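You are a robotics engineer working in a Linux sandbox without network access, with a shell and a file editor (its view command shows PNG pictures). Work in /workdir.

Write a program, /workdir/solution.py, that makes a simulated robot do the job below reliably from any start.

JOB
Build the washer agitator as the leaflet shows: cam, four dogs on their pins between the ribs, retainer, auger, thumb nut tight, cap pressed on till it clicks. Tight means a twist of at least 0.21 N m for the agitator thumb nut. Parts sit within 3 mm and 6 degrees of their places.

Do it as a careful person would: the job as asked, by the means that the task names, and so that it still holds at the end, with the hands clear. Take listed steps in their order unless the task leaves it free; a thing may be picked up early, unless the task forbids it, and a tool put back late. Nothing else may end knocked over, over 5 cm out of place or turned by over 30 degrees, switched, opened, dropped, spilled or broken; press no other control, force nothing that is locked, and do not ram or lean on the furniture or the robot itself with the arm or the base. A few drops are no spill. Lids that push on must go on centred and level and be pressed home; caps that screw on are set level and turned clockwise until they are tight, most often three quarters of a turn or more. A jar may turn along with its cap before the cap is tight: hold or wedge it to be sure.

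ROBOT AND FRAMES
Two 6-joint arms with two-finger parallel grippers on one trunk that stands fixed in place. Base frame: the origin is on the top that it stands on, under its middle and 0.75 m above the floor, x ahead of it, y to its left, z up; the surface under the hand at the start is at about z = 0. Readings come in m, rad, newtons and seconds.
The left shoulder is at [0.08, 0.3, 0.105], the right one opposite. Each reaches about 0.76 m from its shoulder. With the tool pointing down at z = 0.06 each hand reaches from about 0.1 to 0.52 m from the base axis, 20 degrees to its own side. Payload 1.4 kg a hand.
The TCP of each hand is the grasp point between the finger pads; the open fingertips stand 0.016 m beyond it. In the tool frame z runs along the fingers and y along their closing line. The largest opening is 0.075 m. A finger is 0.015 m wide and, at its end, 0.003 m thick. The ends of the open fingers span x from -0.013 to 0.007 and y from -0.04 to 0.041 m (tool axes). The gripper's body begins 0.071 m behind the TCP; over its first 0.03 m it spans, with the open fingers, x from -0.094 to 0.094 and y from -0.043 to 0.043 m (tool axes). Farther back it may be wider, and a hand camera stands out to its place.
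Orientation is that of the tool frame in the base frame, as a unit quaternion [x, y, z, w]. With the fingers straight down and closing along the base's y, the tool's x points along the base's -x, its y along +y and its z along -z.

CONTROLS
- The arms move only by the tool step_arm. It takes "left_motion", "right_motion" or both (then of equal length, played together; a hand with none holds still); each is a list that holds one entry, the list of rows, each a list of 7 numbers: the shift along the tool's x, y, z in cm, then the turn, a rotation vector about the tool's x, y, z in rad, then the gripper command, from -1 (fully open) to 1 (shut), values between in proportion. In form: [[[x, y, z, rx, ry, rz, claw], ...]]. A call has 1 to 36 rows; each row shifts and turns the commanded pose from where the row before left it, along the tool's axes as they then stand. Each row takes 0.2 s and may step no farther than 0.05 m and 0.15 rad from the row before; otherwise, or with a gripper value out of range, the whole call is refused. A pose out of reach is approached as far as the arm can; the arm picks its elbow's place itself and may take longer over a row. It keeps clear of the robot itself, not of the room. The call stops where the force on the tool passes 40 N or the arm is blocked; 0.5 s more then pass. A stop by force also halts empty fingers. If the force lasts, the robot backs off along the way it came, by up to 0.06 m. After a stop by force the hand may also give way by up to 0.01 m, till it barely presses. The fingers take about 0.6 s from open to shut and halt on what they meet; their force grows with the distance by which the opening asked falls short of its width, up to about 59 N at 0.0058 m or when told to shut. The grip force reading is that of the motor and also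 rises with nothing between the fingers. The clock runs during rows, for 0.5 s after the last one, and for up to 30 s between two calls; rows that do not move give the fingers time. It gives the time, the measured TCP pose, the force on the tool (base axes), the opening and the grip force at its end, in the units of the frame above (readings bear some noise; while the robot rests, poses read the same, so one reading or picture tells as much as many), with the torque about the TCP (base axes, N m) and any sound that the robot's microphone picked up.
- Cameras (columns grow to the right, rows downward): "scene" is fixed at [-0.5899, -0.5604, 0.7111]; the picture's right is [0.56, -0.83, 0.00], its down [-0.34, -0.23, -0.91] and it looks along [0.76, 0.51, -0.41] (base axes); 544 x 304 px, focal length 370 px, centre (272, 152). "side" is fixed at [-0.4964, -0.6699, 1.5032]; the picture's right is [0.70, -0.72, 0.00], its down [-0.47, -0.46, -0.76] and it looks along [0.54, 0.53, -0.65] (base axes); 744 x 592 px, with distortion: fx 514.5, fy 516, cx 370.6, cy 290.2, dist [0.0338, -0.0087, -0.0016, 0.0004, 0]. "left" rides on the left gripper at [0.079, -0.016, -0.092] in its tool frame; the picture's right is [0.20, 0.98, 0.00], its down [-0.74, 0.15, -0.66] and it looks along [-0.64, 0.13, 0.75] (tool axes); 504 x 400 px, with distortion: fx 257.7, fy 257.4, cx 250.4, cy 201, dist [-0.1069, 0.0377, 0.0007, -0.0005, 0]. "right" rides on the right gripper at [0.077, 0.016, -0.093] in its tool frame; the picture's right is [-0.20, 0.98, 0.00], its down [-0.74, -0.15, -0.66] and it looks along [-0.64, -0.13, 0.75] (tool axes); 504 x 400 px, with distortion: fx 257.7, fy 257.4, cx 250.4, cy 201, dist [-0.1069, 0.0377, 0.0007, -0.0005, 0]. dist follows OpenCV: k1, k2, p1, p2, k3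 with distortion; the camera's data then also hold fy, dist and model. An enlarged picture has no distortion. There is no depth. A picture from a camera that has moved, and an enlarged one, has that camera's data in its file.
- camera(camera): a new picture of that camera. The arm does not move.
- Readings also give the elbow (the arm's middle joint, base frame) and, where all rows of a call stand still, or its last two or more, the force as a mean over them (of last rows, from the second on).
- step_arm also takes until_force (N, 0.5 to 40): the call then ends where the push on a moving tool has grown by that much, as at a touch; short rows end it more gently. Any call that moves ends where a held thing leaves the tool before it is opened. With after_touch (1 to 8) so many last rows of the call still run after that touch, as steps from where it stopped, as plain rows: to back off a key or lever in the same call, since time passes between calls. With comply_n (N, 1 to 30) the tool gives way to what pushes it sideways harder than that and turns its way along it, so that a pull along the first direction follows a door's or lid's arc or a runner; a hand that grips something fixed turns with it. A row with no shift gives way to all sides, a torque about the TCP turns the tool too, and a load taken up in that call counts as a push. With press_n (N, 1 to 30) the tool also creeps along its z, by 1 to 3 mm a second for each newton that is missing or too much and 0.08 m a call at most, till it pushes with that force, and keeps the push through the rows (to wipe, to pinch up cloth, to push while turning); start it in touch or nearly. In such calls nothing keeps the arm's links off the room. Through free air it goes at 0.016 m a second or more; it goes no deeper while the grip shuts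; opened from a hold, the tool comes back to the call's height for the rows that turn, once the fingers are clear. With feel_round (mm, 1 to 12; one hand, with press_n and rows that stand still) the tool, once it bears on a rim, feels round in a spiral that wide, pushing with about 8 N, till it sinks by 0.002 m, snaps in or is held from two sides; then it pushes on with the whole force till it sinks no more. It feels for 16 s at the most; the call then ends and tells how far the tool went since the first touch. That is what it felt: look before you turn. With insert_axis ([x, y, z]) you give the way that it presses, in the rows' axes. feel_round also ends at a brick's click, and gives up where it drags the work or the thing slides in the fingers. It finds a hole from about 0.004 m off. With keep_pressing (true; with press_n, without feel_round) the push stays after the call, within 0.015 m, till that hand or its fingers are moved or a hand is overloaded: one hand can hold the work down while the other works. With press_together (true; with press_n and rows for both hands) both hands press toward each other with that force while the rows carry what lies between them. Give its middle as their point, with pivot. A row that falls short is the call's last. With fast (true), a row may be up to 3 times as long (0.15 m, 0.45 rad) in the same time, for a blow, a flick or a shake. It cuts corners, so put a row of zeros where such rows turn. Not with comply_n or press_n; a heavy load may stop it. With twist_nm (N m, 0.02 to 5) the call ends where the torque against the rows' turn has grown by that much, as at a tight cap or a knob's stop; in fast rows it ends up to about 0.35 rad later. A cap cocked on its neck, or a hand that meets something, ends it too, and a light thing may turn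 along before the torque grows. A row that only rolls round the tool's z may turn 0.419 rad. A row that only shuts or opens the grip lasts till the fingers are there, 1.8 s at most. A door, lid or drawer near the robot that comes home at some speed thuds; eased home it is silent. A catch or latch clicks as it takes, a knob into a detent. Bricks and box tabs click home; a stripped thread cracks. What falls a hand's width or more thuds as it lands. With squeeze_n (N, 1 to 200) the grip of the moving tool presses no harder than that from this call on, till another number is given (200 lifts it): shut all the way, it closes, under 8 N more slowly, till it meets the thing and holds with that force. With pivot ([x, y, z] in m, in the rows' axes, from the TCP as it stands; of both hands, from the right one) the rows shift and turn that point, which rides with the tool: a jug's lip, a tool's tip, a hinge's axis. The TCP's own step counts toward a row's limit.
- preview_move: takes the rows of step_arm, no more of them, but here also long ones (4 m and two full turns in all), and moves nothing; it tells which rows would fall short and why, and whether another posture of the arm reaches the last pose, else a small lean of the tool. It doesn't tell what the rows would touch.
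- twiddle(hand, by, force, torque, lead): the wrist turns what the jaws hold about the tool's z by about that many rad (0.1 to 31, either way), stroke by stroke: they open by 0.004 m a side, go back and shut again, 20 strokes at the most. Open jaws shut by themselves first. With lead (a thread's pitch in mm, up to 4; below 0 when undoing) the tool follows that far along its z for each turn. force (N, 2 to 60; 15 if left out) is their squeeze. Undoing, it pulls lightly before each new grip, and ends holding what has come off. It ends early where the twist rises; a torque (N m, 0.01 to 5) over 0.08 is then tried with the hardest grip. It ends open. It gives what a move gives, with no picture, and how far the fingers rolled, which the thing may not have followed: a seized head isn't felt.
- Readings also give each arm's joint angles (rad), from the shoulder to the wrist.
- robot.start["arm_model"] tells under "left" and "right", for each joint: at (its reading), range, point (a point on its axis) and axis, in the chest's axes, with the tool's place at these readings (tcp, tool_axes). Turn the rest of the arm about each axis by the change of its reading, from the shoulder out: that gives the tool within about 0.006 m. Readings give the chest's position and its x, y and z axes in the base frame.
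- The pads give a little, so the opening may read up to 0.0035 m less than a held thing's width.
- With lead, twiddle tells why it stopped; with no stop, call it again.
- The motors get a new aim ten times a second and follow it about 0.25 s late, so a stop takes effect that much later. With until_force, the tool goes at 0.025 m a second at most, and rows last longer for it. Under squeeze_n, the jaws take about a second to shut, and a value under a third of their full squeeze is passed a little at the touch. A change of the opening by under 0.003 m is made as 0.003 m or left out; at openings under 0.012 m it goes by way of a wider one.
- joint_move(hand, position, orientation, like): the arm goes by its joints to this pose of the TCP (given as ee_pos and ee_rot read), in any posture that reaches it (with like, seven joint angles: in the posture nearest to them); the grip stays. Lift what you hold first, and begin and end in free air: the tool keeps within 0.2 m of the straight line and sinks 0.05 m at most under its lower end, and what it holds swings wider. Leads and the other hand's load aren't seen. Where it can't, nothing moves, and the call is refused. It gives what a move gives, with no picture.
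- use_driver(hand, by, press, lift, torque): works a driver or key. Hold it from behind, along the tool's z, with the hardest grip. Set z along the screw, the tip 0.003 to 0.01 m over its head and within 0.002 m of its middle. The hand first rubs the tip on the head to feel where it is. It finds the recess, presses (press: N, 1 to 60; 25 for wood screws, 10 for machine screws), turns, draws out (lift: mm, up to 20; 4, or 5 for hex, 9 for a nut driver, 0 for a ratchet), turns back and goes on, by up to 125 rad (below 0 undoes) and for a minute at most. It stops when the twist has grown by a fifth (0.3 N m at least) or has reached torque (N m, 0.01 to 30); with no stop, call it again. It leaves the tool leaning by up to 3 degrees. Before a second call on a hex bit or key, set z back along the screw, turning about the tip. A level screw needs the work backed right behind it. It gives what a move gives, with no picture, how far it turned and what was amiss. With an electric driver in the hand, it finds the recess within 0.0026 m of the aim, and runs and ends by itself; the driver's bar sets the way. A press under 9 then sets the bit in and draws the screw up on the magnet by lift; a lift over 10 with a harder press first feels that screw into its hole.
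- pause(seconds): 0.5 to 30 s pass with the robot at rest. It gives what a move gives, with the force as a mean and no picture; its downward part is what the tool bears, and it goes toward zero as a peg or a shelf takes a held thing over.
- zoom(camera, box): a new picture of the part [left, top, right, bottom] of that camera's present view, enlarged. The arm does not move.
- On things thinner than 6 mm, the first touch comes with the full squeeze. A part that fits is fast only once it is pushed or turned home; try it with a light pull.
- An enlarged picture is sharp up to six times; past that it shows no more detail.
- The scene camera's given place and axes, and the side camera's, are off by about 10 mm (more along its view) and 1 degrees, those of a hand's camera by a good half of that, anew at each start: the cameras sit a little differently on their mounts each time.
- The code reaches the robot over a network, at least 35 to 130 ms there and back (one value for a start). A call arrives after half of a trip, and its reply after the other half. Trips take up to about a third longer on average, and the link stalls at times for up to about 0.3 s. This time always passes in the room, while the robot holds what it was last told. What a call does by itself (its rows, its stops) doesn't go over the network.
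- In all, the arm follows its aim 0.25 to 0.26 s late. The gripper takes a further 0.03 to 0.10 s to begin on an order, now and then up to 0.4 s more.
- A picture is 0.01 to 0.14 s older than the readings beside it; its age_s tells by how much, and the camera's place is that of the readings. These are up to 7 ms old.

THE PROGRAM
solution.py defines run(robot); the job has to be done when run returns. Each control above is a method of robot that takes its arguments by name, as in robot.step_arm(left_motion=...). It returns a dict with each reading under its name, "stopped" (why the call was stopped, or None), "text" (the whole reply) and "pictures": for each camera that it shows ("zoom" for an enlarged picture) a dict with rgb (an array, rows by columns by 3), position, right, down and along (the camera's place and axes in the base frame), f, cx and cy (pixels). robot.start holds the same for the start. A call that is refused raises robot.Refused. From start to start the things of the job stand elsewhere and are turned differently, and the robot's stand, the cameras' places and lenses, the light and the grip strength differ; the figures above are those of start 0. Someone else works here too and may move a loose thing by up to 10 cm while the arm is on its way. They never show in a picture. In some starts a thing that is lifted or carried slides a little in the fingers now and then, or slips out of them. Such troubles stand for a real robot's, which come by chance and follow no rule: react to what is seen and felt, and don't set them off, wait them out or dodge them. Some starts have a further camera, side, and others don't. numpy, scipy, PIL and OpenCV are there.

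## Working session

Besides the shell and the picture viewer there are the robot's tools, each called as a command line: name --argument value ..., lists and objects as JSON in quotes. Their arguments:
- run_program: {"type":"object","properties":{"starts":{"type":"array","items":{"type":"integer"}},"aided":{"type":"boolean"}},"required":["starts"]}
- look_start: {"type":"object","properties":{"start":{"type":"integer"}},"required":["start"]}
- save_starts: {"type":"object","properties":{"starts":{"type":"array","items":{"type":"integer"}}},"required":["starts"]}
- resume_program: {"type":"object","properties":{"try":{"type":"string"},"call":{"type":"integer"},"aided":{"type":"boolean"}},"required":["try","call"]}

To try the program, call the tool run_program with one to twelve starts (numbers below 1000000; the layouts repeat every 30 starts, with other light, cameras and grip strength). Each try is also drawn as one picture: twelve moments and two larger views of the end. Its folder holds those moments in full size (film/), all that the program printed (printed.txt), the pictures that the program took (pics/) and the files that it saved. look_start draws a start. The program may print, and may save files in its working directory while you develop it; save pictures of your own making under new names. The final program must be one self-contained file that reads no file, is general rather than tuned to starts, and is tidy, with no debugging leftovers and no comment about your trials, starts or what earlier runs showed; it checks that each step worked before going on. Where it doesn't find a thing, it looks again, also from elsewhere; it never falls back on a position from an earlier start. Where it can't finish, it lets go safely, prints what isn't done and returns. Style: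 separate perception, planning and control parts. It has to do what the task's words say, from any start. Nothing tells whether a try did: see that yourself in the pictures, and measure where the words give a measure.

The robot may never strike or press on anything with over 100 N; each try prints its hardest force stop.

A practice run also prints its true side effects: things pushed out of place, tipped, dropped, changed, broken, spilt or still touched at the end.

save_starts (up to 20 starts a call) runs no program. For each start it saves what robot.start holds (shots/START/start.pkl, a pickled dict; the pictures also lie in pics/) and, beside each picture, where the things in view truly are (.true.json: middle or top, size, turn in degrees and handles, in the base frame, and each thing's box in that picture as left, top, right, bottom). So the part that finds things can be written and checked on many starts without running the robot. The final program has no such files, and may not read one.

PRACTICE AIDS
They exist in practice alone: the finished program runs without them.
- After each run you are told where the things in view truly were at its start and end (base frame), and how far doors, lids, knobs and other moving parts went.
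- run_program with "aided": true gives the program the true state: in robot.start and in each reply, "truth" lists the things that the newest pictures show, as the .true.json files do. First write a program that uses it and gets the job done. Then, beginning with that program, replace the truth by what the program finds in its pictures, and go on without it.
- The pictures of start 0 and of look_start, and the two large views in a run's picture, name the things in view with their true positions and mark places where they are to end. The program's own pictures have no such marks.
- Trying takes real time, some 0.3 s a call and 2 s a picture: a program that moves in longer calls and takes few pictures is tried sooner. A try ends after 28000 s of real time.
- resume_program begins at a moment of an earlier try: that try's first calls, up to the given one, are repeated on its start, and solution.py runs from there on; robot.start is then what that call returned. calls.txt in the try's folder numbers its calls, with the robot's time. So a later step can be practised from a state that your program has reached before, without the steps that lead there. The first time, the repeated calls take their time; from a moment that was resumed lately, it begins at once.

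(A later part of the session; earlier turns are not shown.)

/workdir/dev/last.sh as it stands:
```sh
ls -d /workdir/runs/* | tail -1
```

run_program --starts '[0]'

```text
start 0: the program ran to its end; ended at 255 s after 170 calls; force stops 0; side effects: none; picture: runs/014_start0/film.png
truly, at the start (base frame, m): agitator base middle [0.231, -0.101, 0.076], turned 102.0 degrees; agitator cam middle [0.269, 0.341, 0.026], turned -83.0 degrees; agitator dog middle [0.362, 0.372, 0.015], turned 7.0 degrees; agitator dog middle [0.369, 0.321, 0.015], turned 7.0 degrees; agitator dog middle [0.375, 0.269, 0.015], turned 7.0 degrees; agitator dog middle [0.382, 0.207, 0.015], turned -155.0 degrees; dog retainer middle [0.283, 0.225, 0.017], turned -83.0 degrees; agitator auger middle [0.341, -0.356, 0.05], turned -100.0 degrees; agitator thumb nut middle [0.294, -0.453, 0.016], turned 180.0 degrees; agitator cap middle [0.364, -0.474, 0.024], turned -100.0 degrees; dog parts board middle [0.32, 0.288, 0.006], turned -83.0 degrees; spray bottle middle [0.544, -0.332, 0.135], turned 21.0 degrees; spray bottle trigger middle [0.51, -0.345, 0.225], turned to -0.0 degrees (shut 0.0, open 20.0); auger parts board middle [0.334, -0.395, 0.006], turned -100.0 degrees; dish sponge middle [0.619, 0.249, 0.016]; carrot top middle [0.605, -0.475, 0.012], turned -154.0 degrees
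truly, at the end (base frame, m): agitator base middle [0.231, -0.101, 0.076], turned 102.0 degrees; agitator cam middle [0.232, -0.101, 0.09], turned 153.0 degrees; agitator dog middle [0.362, 0.372, 0.015], turned 7.0 degrees; agitator dog middle [0.369, 0.321, 0.015], turned 7.0 degrees; agitator dog middle [0.375, 0.269, 0.015], turned 7.0 degrees; agitator dog middle [0.382, 0.207, 0.015], turned -155.0 degrees; dog retainer middle [0.283, 0.225, 0.017], turned -83.0 degrees; agitator auger middle [0.341, -0.356, 0.05], turned -100.0 degrees; agitator thumb nut middle [0.294, -0.453, 0.016], turned 180.0 degrees; agitator cap middle [0.364, -0.474, 0.024], turned -100.0 degrees; dog parts board middle [0.32, 0.288, 0.006], turned -83.0 degrees; auger parts board middle [0.334, -0.395, 0.006], turned -100.0 degrees; washing machine agitator leaflet middle [0.588, -0.043, 0.133], turned -86.0 degrees; spray bottle trigger middle [0.51, -0.345, 0.225], turned to -0.0 degrees (shut 0.0, open 20.0); spray bottle middle [0.544, -0.332, 0.135], turned 21.0 degrees; dish sponge middle [0.619, 0.249, 0.016]
truly, parts that move: spray bottle trigger turns from 0 (shut) to 20 (open) degrees: -0 at the start, -0 to -0 on the way, -0 at the end
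.2  -0.3 -74.4   2.9  -3.9   1.2] lag -0.5 [1.3 1.4 1. ]
   lower [  0.8  -0.2 -70.8   1.9   2.2  -4.9] lag -1.6 [2.2 1.9 1.3]
   lower [ -0.2   0.  -68.8  -0.5   1.3  -0.8] lag -1.1 [1.5 2.4 2. ]
   lower [ -0.3  -0.4 -66.9   2.2   0.3  -3.1] lag -0.5 [1.4 2.5 2.4]
   lower [  0.2   0.7 -63.8   5.4  -3.2  -2.3] lag -1.1 [1.6 1.3 1.2]
   lower [ -0.1   0.  -61.3  -2.2   1.   -3.6] lag -1.0 [-0.5  1.1  2. ]
   lower [ -0.4  -0.7 -59.3  -2.2   1.   -3.6] lag -0.6 [1.9 1.7 1.4]
   lower [ -0.4   0.3 -56.2  -2.2   1.1  -3.5] lag -1.2 [0.3 2.8 1.6]
   lower [  0.2   0.1 -54.1   0.9   1.7   3.3] lag -0.8 [0.8 2.7 1.2]
   lower [ -0.1  -0.  -52.2   0.9   1.7   3.3] lag -0.2 [1.5 2.2 2. ]
   lower [  0.2   0.1 -49.8   1.5  -0.5   3.8] lag -0.1 [0.1 0.8 0.8]
   lower [  0.9   0.3 -46.4   4.2  -1.4   1.5] lag -1.0 [1.9 0.5 2.3]
   lower [  0.1   0.5 -44.3   2.1  -2.3   3.7] lag -0.6 [1.1 2.3 0.4]
   lower [ -0.2   0.1 -41.2   2.2  -2.3   3.8] lag -1.1 [0.7 2.3 1.5]
   lower [ -0.3   0.1 -38.4  -4.1   0.5  -3.8] lag -1.4 [1.6 1.9 1.3]
   lower [ -0.1   0.2 -36.8  -3.8   0.5  -5.7] lag -0.5 [ 0.1 -1.8 -0.3]
   lower [ -0.2   0.2 -34.4  -4.2   0.1  -1.3] lag -0.5 [0.9 1.1 0.2]
   lower [  0.1  -0.1 -32.2  -3.6  -1.8  -1.4] lag -0.2 [1.7 1.1 0.3]
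   lower [  0.2  -0.4 -28.5  -1.8  -1.2  -1.2] lag -1.4 [1.1 0.6 1.1]
   lower [  0.3  -0.5 -26.8  -3.7  -1.9  -1.4] lag -0.6 [1.2 0.7 0.5]
   lower [ -0.1  -0.3 -25.2  -3.7  -1.8  -1.4] lag 0.3 [1.5 1.7 1.2]
   lower [  0.8   0.  -21.7  -1.2  -3.1  -1.2] lag -0.7 [1.3 2.  0.7]
   lower [  0.4   0.3 -19.6  -1.4  -3.2   0.7] lag -0.3 [1.8 1.8 1.9]
   lower [  0.5   0.1 -18.2   0.1  -0.6  -0.9] lag 0.9 [1.6 1.8 1.1]
   lower [  0.5   0.4 -15.4   0.1  -0.6  -0.8] lag 0.6 [0.9 1.5 0.3]
   lower [  0.1   0.2 -13.7  -0.4   1.3  -0.7] lag 1.4 [ 0.  -0.3  1. ]
   lower [  0.7   0.3 -10.1   0.2  -0.6  -0.8] lag 0.3 [ 0.4 -0.3  0.8]
   lower [ 0.4 -0.1 -8.4 -1.8 -1.2 -1.1] lag 1.1 [-0.2  1.   0. ]
   lower [ 0.8 -0.5 -7.1 -1.8 -1.3 -1.1] lag 2.3 [-0.7 -0.2  1.7]
   lower [ 0.2 -0.2 -3.5 -2.1 -1.3  0.7] lag 1.2 [-0.6  0.6  1.2]
   lower [-0.2  0.2 -1.3 -2.  -1.3  0.7] lag 1.5 [-0.6  0.1  0.9]
   lower [-0.2  0.4  0.3 -2.1 -1.3  0.7] lag 2.4 [0.2 0.1 2.3]
   lower [ 0.1  0.1  0.3 -1.8 -1.3 -1.2] lag 4.9 [0.6 1.9 6.9]
   lower [ 0.2 -0.   0.4 -1.8 -1.3 -1.2] lag 7.3 [1.  2.  7.2]
-0.0004182254426386839
SAVED camdown at call 167
  #47 c170 cam 0.75 (236.0 -98.4 69.8 y-26.0 t0.2) d [ 0.8 -0.1  0.4] [ 0.2  0.1 -0.4] 0.3s
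SAVED cam at call 170
```

```bash
cd /workdir; tail -n +14 $(sh dev/last.sh)/printed.txt | cut -c1-150 | head -110
```

```text
  #14 c29 cam 0.77 (264.7 333.3 3.1 y4.5 t4.0) d [ 0.4  0.2 -1.1] [-2.   3.4  0. ] 0.4s
  #15 c30 cam 0.75 (264.8 333.4 3.1 y4.4 t3.9) d [0.1 0.1 0. ] [-2.   3.3 -0. ] 3.1s
  #16 c32 cam 0.79 (279.5 347.1 8.5 y4.8 t1.5) d [-5.2  4.2  0.5] [ 1.2 -0.9  0.4] 2.3s
  #17 c34 cam 0.80 (274.9 344.6 8.4 y6.4 t0.8) d [-1.9  0.1  0.4] [ 0.4  0.7 -0.3] 2.4s
  #18 c36 cam 0.76 (275.7 346.4 8.4 y7.7 t0.4) d [0.2 2.3 0.4] [0.3 0.1 0.4] 0.6s
  #19 c38 cam 0.76 (276.1 343.3 8.6 y8.2 t0.4) d [-0.7 -0.8  0.6] [0.2 0.4 0.3] 0.8s
  #20 c40 cam 0.81 (279.2 343.6 8.4 y7.5 t0.4) d [ 1.7 -0.1  0.4] [ 0.2 -0.3 -0.4] 0.7s
  #21 c42 cam 0.78 (279.0 344.2 8.1 y8.0 t0.3) d [1.4 0.5 0.1] [ 0.2 -0.2  0.1] 0.6s
  #22 c45 retainer 0.82 (293.3 227.5 7.7 y0.0 t0.2) d [ 0.1 -0.1 -0.1] [-0.1 -0.1  0. ] 0.2s
  #23 c46 dog 0.65 (383.8 272.1 2.3 y7.4 t0.0) d [-2.1 -0.2  1.6] [-0.  -0.  -1.9] 0.3s
  #24 c47 dog 0.77 (397.9 212.8 8.2 y-154.9 t0.1) d [-0.   0.  -0.2] [-0.1  0.1  1.6] 0.6s
  #25 c48 dog 0.67 (368.9 378.1 2.0 y6.7 t0.1) d [-1.9 -1.5  1.6] [-0.1  0.  -1.7] 0.4s
  #26 c51 dog 0.83 (374.5 327.5 2.2 y6.4 t0.2) d [-1.7 -1.8  1.7] [-0.  -0.2 -1.4] 0.2s
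[ 0.  -0.4  0.1 -2.2  2.1  3.2] [ -0.    0.1  -0.3 -10.1  -7.   -1.6]
[-0.  -0.   0.7 -1.2 -0.4  1.2] [ 0.1  0.7 -0.5 -1.5  0.1 -0.2]
base (234.6 -96.9 0.0 y13.1 t0.0)
auger (341.3 -354.9 3.4 y-95.8 t0.7)
cap (365.9 -472.1 2.9 y3.4 t0.3)
thumb nut (294.4 -450.9 8.5 y0.0 t0.1)
cam (277.2 343.6 8.0 y7.9 t0.0)
retainer (293.3 227.5 7.7 y0.0 t0.2)
dog (383.8 272.1 2.3 y7.4 t0.0)
dog (397.9 212.8 8.2 y-154.9 t0.1)
dog (368.9 378.1 2.0 y6.7 t0.1)
dog (374.5 327.5 2.2 y6.4 t0.2)
SAVED ready at call 53
  #27 c55 cap 0.49 (365.7 -471.8 2.4 y3.6 t0.2) d [-0.2  0.2 -0.6] [0.  0.2 0.2] 0.4s
  #28 c57 cap 0.39 (365.9 -471.4 4.4 y4.1 t0.5) d [0.1 0.6 1.5] [-0.5  0.2  0.7] 0.4s
  #29 c59 cap 0.39 (365.5 -472.2 3.6 y4.3 t0.3) d [-0.3 -0.1  0.7] [-0.3 -0.1  0.9] 0.2s
  #30 c61 cap 0.42 (366.0 -471.4 3.9 y2.7 t0.7) d [0.1 0.6 1. ] [-0.6 -0.3 -0.7] 0.3s
  #31 c63 cap 0.49 (367.2 -469.1 5.4 y3.3 t0.9) d [1.3 3.  2.4] [-0.2  0.8 -0.1] 0.2s
  #32 c65 thumb nut 0.58 (293.9 -450.1 8.9 y0.2 t0.1) d [-0.6  0.8  0.4] [-0.1  0.1  0.1] 0.3s
  #33 c67 thumb nut 0.64 (294.7 -451.4 8.3 y-0.0 t0.1) d [ 0.3 -0.6 -0.2] [-0.  -0.1 -0.1] 0.3s
  #34 c69 thumb nut 0.63 (295.9 -449.8 7.3 y0.1 t0.2) d [ 1.5  1.1 -1.3] [0.  0.2 0. ] 0.5s
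  #35 c71 thumb nut 0.67 (293.4 -452.1 8.1 y0.0 t0.1) d [-1.1 -1.2 -0.5] [ 0.  -0.1  0. ] 0.4s
  #36 c73 thumb nut 0.60 (294.4 -448.1 9.4 y-0.9 t0.3) d [-0.1  2.8  0.9] [-0.1  0.3 -1. ] 0.4s
  #37 c77 cam 0.76 (277.6 343.7 8.1 y8.2 t0.2) d [0.4 0.1 0.1] [ 0.1 -0.1  0.3] 1.1s
   shut 0.0211 0.022 23.7
  #38 c84 cam 0.76 (0.8 0.1 37.7 y-179.9 t179.8) d [0.2 0.1 0.2] [-0.2  0.   0.1] 0.5s
  #39 c86 cam 0.74 (0.7 0.0 37.9 y-179.9 t179.9) d [-0.1 -0.   0.3] [ 0.1  0.1 -0. ] 0.7s
   lower [ -3.1  -0.1 -10.3   8.7   5.2  -0.6] lag 4.2 [ 0.  -0.2  0.3]
   lower [-2.6 -0.3 -6.4  6.2  4.3 -0.7] lag 2.8 [ 0.6 -0.1  0.4]
   lower [-0.8 -0.4 -4.   5.5  2.5 -0.6] lag 2.9 [ 1.1 -1.   1.6]
   lower [ 0.4  0.1 -2.1  0.3  5.6 -0.5] lag 3.6 [-0.1  4.7 -0.6]
   lower [ 0.2  0.6 -1.8  1.1  2.7 -0.6] lag 5.7 [-0.2  1.8  2.7]
   lower [ 0.1  0.5 -1.5  1.1  2.8 -0.5] lag 8.0 [-0.8  0.7  4.4]
SAVED camferried at call 96
  #40 c99 cam 0.79 (141.0 64.8 0.9 y30.1 t0.8) d [-8.8  4.3 -1.4] [0.8 0.1 0. ] 0.6s
  #41 c102 cam 0.81 (141.0 64.9 0.9 y30.2 t0.9) d [ 0.   0.1 -0. ] [0.9 0.1 0.1] 0.6s
   shut 0.021 0.022 23.2
  c113 SHORT right [  1.2  -2.6  -7.3 -20.    5.8  -2.2] [ 76.8  16.9  97.2  51.1  86.8 -13.9] [ 77.2  16.1  96.7  51.3  87.  -13.7] (143.4 57.5 75.9 
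  #42 c114 cam 0.78 (6.2 0.1 37.7 y-119.0 t164.1) d [ 0.8  0.1 -0.2] [0. 0. 0.] 0.5s
SAVED camheld at call 114
  #43 c118 cam 0.78 (6.3 0.2 37.5 y-118.9 t163.9) d [ 0.1  0.1 -0.2] [-0.   0.1  0.1] 0.2s
  #44 c118 base 0.67 (235.5 -97.8 -0.2 y12.9 t0.2) d [ 0.9 -0.9 -0.2] [ 0.2  0.1 -0.2] 0.2s
  #45 c120 cam 0.80 (6.3 0.2 37.4 y-118.8 t163.9) d [ 0.  0. -0.] [0.  0.  0.1] 0.3s
  #46 c120 base 0.70 (235.4 -98.4 -0.2 y13.1 t0.1) d [-0.1 -0.5 -0.1] [0.1 0.1 0.2] 0.1s
   lower [  0.4   1.1 -84.7   0.9   1.7   3.2] lag -0.3 [0.9 1.8 0.9]
   lower [  1.4   1.5 -81.7   2.7  -4.2   3.6] lag -0.7 [1.1 2.1 1.8]
   lower [  0.6   0.6 -80.3   2.1  -2.4   3.7] lag 0.4 [0.  0.8 0.3]
   lower [  0.4   0.5 -77.2   2.7  -4.2   3.7] lag -0.2 [1.5 0.9 1.6]
   lower [  0.2  -0.3 -74.4   2.9  -3.9   1.2] lag -0.5 [1.3 1.4 1. ]
   lower [  0.8  -0.2 -70.8   1.9   2.2  -4.9] lag -1.6 [2.2 1.9 1.3]
   lower [ -0.2   0.  -68.8  -0.5   1.3  -0.8] lag -1.1 [1.5 2.4 2. ]
   lower [ -0.3  -0.4 -66.9   2.2   0.3  -3.1] lag -0.5 [1.4 2.5 2.4]
   lower [  0.2   0.7 -63.8   5.4  -3.2  -2.3] lag -1.1 [1.6 1.3 1.2]
   lower [ -0.1   0.  -61.3  -2.2   1.   -3.6] lag -1.0 [-0.5  1.1  2. ]
   lower [ -0.4  -0.7 -59.3  -2.2   1.   -3.6] lag -0.6 [1.9 1.7 1.4]
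   lower [ -0.4   0.3 -56.2  -2.2   1.1  -3.5] lag -1.2 [0.3 2.8 1.6]
   lower [  0.2   0.1 -54.1   0.9   1.7   3.3] lag -0.8 [0.8 2.7 1.2]
   lower [ -0.1  -0.  -52.2   0.9   1.7   3.3] lag -0.2 [1.5 2.2 2. ]
   lower [  0.2   0.1 -49.8   1.5  -0.5   3.8] lag -0.1 [0.1 0.8 0.8]
   lower [  0.9   0.3 -46.4   4.2  -1.4   1.5] lag -1.0 [1.9 0.5 2.3]
   lower [  0.1   0.5 -44.3   2.1  -2.3   3.7] lag -0.6 [1.1 2.3 0.4]
   lower [ -0.2   0.1 -41.2   2.2  -2.3   3.8] lag -1.1 [0.7 2.3 1.5]
   lower [ -0.3   0.1 -38.4  -4.1   0.5  -3.8] lag -1.4 [1.6 1.9 1.3]
   lower [ -0.1   0.2 -36.8  -3.8   0.5  -5.7] lag -0.5 [ 0.1 -1.8 -0.3]
   lower [ -0.2   0.2 -34.4  -4.2   0.1  -1.3] lag -0.5 [0.9 1.1 0.2]
   lower [  0.1  -0.1 -32.2  -3.6  -1.8  -1.4] lag -0.2 [1.7 1.1 0.3]
   lower [  0.2  -0.4 -28.5  -1.8  -1.2  -1.2] lag -1.4 [1.1 0.6 1.1]
   lower [  0.3  -0.5 -26.8  -3.7  -1.9  -1.4] lag -0.6 [1.2 0.7 0.5]
   lower [ -0.1  -0.3 -25.2  -3.7  -1.8  -1.4] lag 0.3 [1.5 1.7 1.2]
   lower [  0.8   0.  -21.7  -1.2  -3.1  -1.2] lag -0.7 [1.3 2.  0.7]
   lower [  0.4   0.3 -19.6  -1.4  -3.2   0.7] lag -0.3 [1.8 1.8 1.9]
   lower [  0.5   0.1 -18.2   0.1  -0.6  -0.9] lag 0.9 [1.6 1.8 1.1]
   lower [  0.5   0.4 -15.4   0.1  -0.6  -0.8] lag 0.6 [0.9 1.5 0.3]
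   lower [  0.1   0.2 -13.7  -0.4   1.3  -0.7] lag 1.4 [ 0.  -0.3  1. ]
   lower [  0.7   0.3 -10.1   0.2  -0.6  -0.8] lag 0.3 [ 0.4 -0.3  0.8]
   lower [ 0.4 -0.1 -8.4 -1.8 -1.2 -1.1] lag 1.1 [-0.2  1.   0. ]
   lower [ 0.8 -0.5 -7.1 -1.8 -1.3 -1.1] lag 2.3 [-0.7 -0.2  1.7]
   lower [ 0.2 -0.2 -3.5 -2.1 -1.3  0.7] lag 1.2 [-0.6  0.6  1.2]
   lower [-0.2  0.2 -1.3 -2.  -1.3  0.7] lag 1.5 [-0.6  0.1  0.9]
   lower [-0.2  0.4  0.3 -2.1 -1.3  0.7] lag 2.4 [0.2 0.1 2.3]
   lower [ 0.1  0.1  0.3 -1.8 -1.3 -1.2] lag 4.9 [0.6 1.9 6.9]
   lower [ 0.2 -0.   0.4 -1.8 -1.3 -1.2] lag 7.3 [1.  2.  7.2]
-0.0004182254426386839
SAVED camdown at call 167
  #47 c170 cam 0.75 (236.0 -98.4 69.8 y-26.0 t0.2) d [ 0.8 -0.1  0.4] [ 0.2  0.1 -0.4] 0.3s
SAVED cam at call 170
```

```bash
cd /workdir && ls && ls src dev runs && wc -l src/*.py
```

```text
dev
pics
runs
shots
solution.py
src
start0
tmp
dev:
__pycache__
build.sh
collect.py
dims.py
errfit.py
fingerfit.py
fit.py
hooks.py
kin.py
last.sh
layouts.py
lib.py
main.py
models.py
mont.py
rect.py

runs:
003_start0
004_start0
005_start0
006_start0
007_start0
008_start0
008_start7
009_start0
010_start0
010_start21
011_start0
012_start0
013_start0
014_start0

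src:
10_geometry.py
20_shapes.py
25_kinds.py
30_vision.py
40_model.py
50_planning.py
60_control.py
70_skills.py
80_job.py
  107 src/10_geometry.py
  156 src/20_shapes.py
   51 src/25_kinds.py
  209 src/30_vision.py
   89 src/40_model.py
  148 src/50_planning.py
  151 src/60_control.py
  224 src/70_skills.py
   48 src/80_job.py
 1183 total
```

```bash
cd /workdir && cat src/10_geometry.py src/20_shapes.py src/25_kinds.py
```

```text
"""Builds the washer agitator: cam, four dogs, retainer, auger, thumb nut and cap.

The hand cameras find the parts by fitting edge models to their pictures. Each arm first
calibrates its camera on its own fingers, and its joints on a part seen from several sides.
The left hand brings what the right cannot reach to a free spot; the right hand assembles.
"""
import copy
import itertools
from collections import namedtuple
from dataclasses import dataclass
from functools import cached_property

import cv2
import numpy as np
from scipy.ndimage import gaussian_filter1d
from scipy.optimize import least_squares
from scipy.spatial import ConvexHull
from scipy.spatial.transform import Rotation

MM = 1e-3
DEG = np.pi / 180
UP = np.array([0.0, 0.0, 1.0])


class Setback(Exception):
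    """A step did not work out; it may be tried again."""


# ======================================================================================
# Geometry: poses are 4 x 4 matrices, alone or in stacks
# ======================================================================================

inverse = np.linalg.inv


def frame(position=(0, 0, 0), turn=(0, 0, 0)):
    pose = np.eye(4)
    pose[:3, :3] = Rotation.from_rotvec(turn).as_matrix()
    pose[:3, 3] = position
    return pose


def spin(angle):
    return frame(turn=angle * UP)


def hand_frame(position, heading, pitch):
    """The tool pointing down, its camera looking along heading, its fingers leaning that way by pitch."""
    return frame(position) @ spin(heading) @ frame(turn=(0, np.pi - pitch, 0))


def apply(pose, points):
    return np.asarray(points) @ np.swapaxes(pose[..., :3, :3], -1, -2) + (
        pose[:3, 3] if pose.ndim == 2 else pose[:, None, :3, 3])


def raised(pose, height):
    return frame(height * UP) @ pose


def nudge(pose, step):
    """Shifts a pose by step[:3] and turns it about its own origin by step[3:], in the outer axes."""
    moved = frame(turn=step[3:]) @ pose
    moved[:3, 3] = pose[:3, 3] + step[:3]
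    return moved


def offset(pose, origin):
    """The step that nudges origin to pose."""
    turn = pose[..., :3, :3] @ np.swapaxes(origin[..., :3, :3], -1, -2)
    return np.concatenate([pose[..., :3, 3] - origin[..., :3, 3], Rotation.from_matrix(turn).as_rotvec()], -1)


def norm(vectors):
    return np.linalg.norm(vectors, axis=-1)


def unit(vectors):
    return vectors / np.maximum(norm(vectors), 1e-12)[..., None]


def apart(a, b):
    """The level distance between two poses."""
    return norm(a[:2, 3] - b[:2, 3])


def yaw_of(pose):
    return np.arctan2(pose[1, 0], pose[0, 0])


def tilt_of(pose):
    return np.arccos(np.clip(pose[2, 2], -1, 1))


def levelled(pose):
    return frame(pose[:3, 3], yaw_of(pose) * UP)


def ring(radius, height, count):
    angles = np.arange(count) * 2 * np.pi / count
    return np.c_[radius * np.cos(angles), radius * np.sin(angles), np.full(count, height)]


def grid(*axes):
    return np.array(list(itertools.product(*axes)), float)


# ======================================================================================
# Perception: shapes, given in mm. A piece has edges to look for and may hide other edges.
# ======================================================================================

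class Wire:
    """An edge along a chain of corners."""

    def __init__(self, corners):
        self.corners = np.array(corners, float) * MM

    def edges(self, eye, gap):
        """Points about gap apart and the edge's direction at each."""
        sides = np.diff(self.corners, axis=0)
        run = np.r_[0, np.cumsum(norm(sides))]
        count = max(1, round(run[-1] / gap))
        at = (np.arange(count) + 0.5) * run[-1] / count
        side = np.searchsorted(run, at) - 1
        along = unit(sides)[side]
        return self.corners[side] + (at - run[side])[:, None] * along, along

    def hides(self, points, eye):
        return np.zeros(len(points), bool)


class Hull:
    """A convex solid round its corners, without edges of its own."""

    def __init__(self, corners):
        self.planes = ConvexHull(np.array(corners, float) * MM).equations

    def edges(self, eye, gap):
        return np.empty((0, 3)), np.empty((0, 3))

    def hides(self, points, eye):
        height = points @ self.planes[:, :3].T + self.planes[:, 3] + 0.1 * MM
        climb = (eye - points) @ self.planes[:, :3].T
        crossing = -height / np.where(climb == 0, 1e-12, climb)
        enters = np.where(climb < 0, crossing, 0).max(1)
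        return np.maximum(enters, 0) < np.where(climb >= 0, crossing, 1).min(1)


class Lathe:
    """A solid of revolution; its profile (radius, height) runs up the outside."""
    CELL = 0.1 * MM
    RAY_STEPS = np.r_[0.3, 0.6, 1, 1.5, np.arange(2, 20), np.arange(20, 120, 2)] * MM

    def __init__(self, profile, centre=(0, 0, 0), faint=()):
        self.profile = np.array(profile, float) * MM
        self.centre = np.array(centre, float) * MM
        self.circles = [c for i, c in enumerate(self.profile) if c[0] > 0 and i not in faint]
        outline = np.round(self.profile / self.CELL).astype(np.int32) + (0, 1)
        section = cv2.fillPoly(np.zeros(outline.max(0)[::-1] + 3, np.uint8), [outline], 1)
        self.section = cv2.erode(section, np.ones((3, 3), np.uint8)) > 0

    def edges(self, eye, gap):
        points, along = [], []
        for radius, height in self.circles:
            points.append(ring(radius, height, max(12, int(2 * np.pi * radius / gap))))
            along.append(np.cross(UP, points[-1]) / radius)
        x, y, z = eye - self.centre
        for (r0, z0), (r1, z1) in zip(self.profile, self.profile[1:]):
            if z1 - z0 < 1.5 * MM:
                continue
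            grazing = (r0 + (r1 - r0) * (z - z0) / (z1 - z0)) / max(np.hypot(x, y), MM)
            for side in (-1, 1) if abs(grazing) < 1 else ():
                outline = apply(spin(np.arctan2(y, x) + side * np.arccos(grazing)), [(r0, 0, z0), (r1, 0, z1)])
                found = Wire(outline / MM).edges(eye, gap)
                points.append(found[0])
                along.append(found[1])
        return np.vstack(points) + self.centre, np.vstack(along)

    def hides(self, points, eye):
        start, ray = points - self.centre, unit(eye - points)
        near = np.abs(np.cross(start, unit(ray * (1, 1, 0)))[:, 2]) < self.profile[:, 0].max()
        probes = (start[near, None] + ray[near, None] * self.RAY_STEPS[:, None]) / self.CELL
        rows = np.clip(probes[..., 2] + 1.5, 0, self.section.shape[0] - 1).astype(int)
        columns = np.clip(np.hypot(probes[..., 0], probes[..., 1]) + 0.5, 0, self.section.shape[1] - 1).astype(int)
        near[near] = self.section[rows, columns].any(1)
        return near


def around(corners, angle):
    return apply(spin(angle * DEG), corners)


def base_shape():
    pieces = [Lathe([(0, 11.2), (100, 11.2), (100, 14.7), (49, 30.7), (49, 56), (45.1, 56), (45.1, 68), (43.1, 70),
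                     (5, 70), (5, 109.2), (3.75, 110.2), (3.75, 148.7), (2.5, 150), (0, 150)])]
    fin = [(95.2, 14.7), (95.2, 29), (72, 45), (48, 53), (48, 28.7)]
    for angle in (45, 135, 225, 315):
        faces = [around([(r, side, z) for r, z in fin], angle) for side in (-1.6, 1.6)]
        pieces += [Hull(np.vstack(faces)), Wire(faces[0][:4]), Wire(faces[1][:4])]
    return pieces


PIN_RADIUS = 29
DOG_ANGLE = 75


def cam_shape():
    pieces = [Lathe([(5.5, 0), (43, 0), (43, 5.2), (42.2, 6), (11, 6), (11, 34.5), (9.5, 36), (5.5, 36)], faint=[0])]
    for angle in (0, 90, 180, 270):
        pin = around((PIN_RADIUS, 0, 0), angle)
        pieces.append(Lathe([(0, 6), (2.6, 6), (2.6, 20.1), (1.7, 21), (0, 21)], pin))
        for y in (-7.9, 7.9):
            top = pin + around([(10, y - 1, 10), (15, y - 1, 10), (15, y + 1, 10), (10, y + 1, 10)], angle + DOG_ANGLE)
            pieces += [Hull(np.vstack([top, top - 4 * UP])), Wire(top[[0, 1, 2, 3, 0]])]
    return pieces


def dog_shape():
    def tail(z, inset=0):
        return [(4.5, inset - 6.4, z), (20, inset - 4.4, z), (20, 4.4 - inset, z), (4.5, 6.4 - inset, z)]

    low, high, top = tail(1), tail(13), tail(14, 1)
    return [Lathe([(3.2, 0), (6, 0), (7, 1), (7, 13), (6, 14), (4.2, 14), (3.2, 13)], faint=[0, 1]),
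            Hull(low + high + top), Wire(low), Wire(high[:2]), Wire(high[2:]), Wire(top),
            Wire([low[1], high[1]]), Wire([low[2], high[2]])]


def retainer_shape():
    return [Lathe([(11.8, 0), (41, 0), (41, 3), (16, 3), (16, 16.2), (15.2, 17), (11.8, 17)])]


def auger_shape():
    turns = np.linspace(0, 1.15, 80)
    flight = np.c_[61 * np.cos(2 * np.pi * turns), 61 * np.sin(2 * np.pi * turns), 6.5 + 30 * turns]
    return [Lathe([(0, 0), (49, 0), (49, 46), (26, 64), (26, 76), (23, 76), (23, 82.5), (21.5, 84), (4.5, 84),
                   (4.5, 79), (0, 79)], faint=[9]), Wire(flight), Wire(flight - 2 * UP)]


def knob_shape(radius, height, chamfer):
    return [Lathe([(0, 0), (radius, 0), (radius, height - chamfer), (radius - chamfer, height), (0, height)])]


FULL_OPENING = 75 * MM
FINGER_OUTLINE = [(6.3, 21.4, -46), (6, 7.4, -11.5), (5.7, 2.6, 15.8), (4.9, 0, 15.7), (-6.5, 0, 15.2),
                  (-27.5, 0.4, -10), (-48.5, 2, -33)]
FINGER_SECTIONS = [(16, -6, 3), (-11, -28, 7.5), (-46, -66, 21.5), (-57, -94, 24)]  # z, back edge's x, thickness
PALM = [(-94, 10), (-43, 43), (-90, -57)]


def both_fingers(corners, opening):
    """Corners measured from a pad, placed on either finger."""
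    placed = np.array(corners, float) + (0, opening / MM / 2, 0)
    return [placed, placed * (1, -1, 1)]


def hand_cover(opening):
    """What the hand hides from its camera, with a narrow border."""
    sections = [[(x, y, z + 0.7) for x in (6.8, back - 1) for y in (-0.4, thickness + 0.7)]
                for z, back, thickness in FINGER_SECTIONS]
    fingers = [Hull(corners) for a, b in zip(sections, sections[1:]) for corners in both_fingers(a + b, opening)]
    return fingers + [Hull(grid(PALM[0], (-70, 70), PALM[2]))]


# ======================================================================================
# The parts
# ======================================================================================

Grasp = namedtuple("Grasp", "tool width")  # the tool's pose in the part's frame, and the width between the pads


@dataclass(eq=False)
class Kind:
    name: str
    shape: list  # pieces; the first is the round body, with its origin at the middle of its foot
    colour: tuple  # ranges of hue, saturation and value, the table being white
    patch: tuple  # radius and height (mm) of a ring on its upper side that has this colour
    bulk: list  # cylinders that enclose it: x, radius, bottom, top (mm)
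    period: int = 0  # degrees of turn after which it looks the same; 0 when round
    grasps: list = ()
    count: int = 1


def grasps(width, tip, pitches, headings=(0,), x=0):
    """Grasps from above whose fingertips end tip mm over the part's foot."""
    return [Grasp(frame((x * MM, 0, tip * MM)) @ hand_frame((0, 0, 0), heading * DEG, pitch * DEG)
                  @ frame(-(16 + 5.5 * np.tan(abs(pitch) * DEG)) * MM * UP), width * MM)
            for heading in headings for pitch in pitches]


BASE = Kind("base", base_shape(), ((185, 240), (0.1, 0.6), (0.2, 0.85)), (30, 70),
            [(0, 100, 0, 32), (0, 92, 0, 43), (0, 72, 0, 54), (0, 49, 0, 70), (0, 5, 0, 151)], 90)
CAM = Kind("cam", cam_shape(), ((38, 62), (0.45, 1), (0.6, 2)), (38, 6),
           [(0, 43, 0, 10), (0, 32, 0, 21), (0, 11, 0, 36)], 90,
           grasps(22, 21, (0, 10, 17, 24), range(0, 90, 15)))
DOG = Kind("dog", dog_shape(), ((205, 232), (0.5, 1), (0.45, 2)), (5.2, 14),
           [(0, 7, 0, 14), (8, 6.5, 0, 14), (15, 6, 0, 14)], 360,
           grasps(27, 4, (0, 10), (90, 270), x=6.5) + grasps(14, 4.5, (0, -8, -14), (0,), x=-1.5), count=4)
RETAINER = Kind("retainer", retainer_shape(), ((0, 360), (0, 0.2), (0.35, 0.85)), (31, 3),
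                [(0, 41, 0, 3), (0, 16, 0, 17)], 0, grasps(32, 5.5, (0, 10, 17, 24)))
AUGER = Kind("auger", auger_shape(), ((0, 360), (0, 0.15), (0.8, 2)), (14, 84),
             [(0, 61, 0, 42), (0, 49, 0, 50), (0, 38, 0, 60), (0, 26, 0, 84)], 360,
             grasps(52, 65, (20, 27, 34, 41), range(0, 360, 20)))
NUT = Kind("thumb nut", knob_shape(13.7, 15, 1), ((0, 360), (0, 0.45), (0, 0.36)), (7, 15),
           [(0, 14, 0, 15)], 0, grasps(28, 2.5, (0, 8, 15)))
CAP = Kind("cap", knob_shape(26.5, 31, 2), ((168, 200), (0.4, 1), (0.3, 1.2)), (15, 31),
           [(0, 26.5, 0, 31)], 0, grasps(53, 14, (0, 10, 17, 24)))


@dataclass(eq=False)
class Thing:
    kind: Kind
    pose: np.ndarray
```

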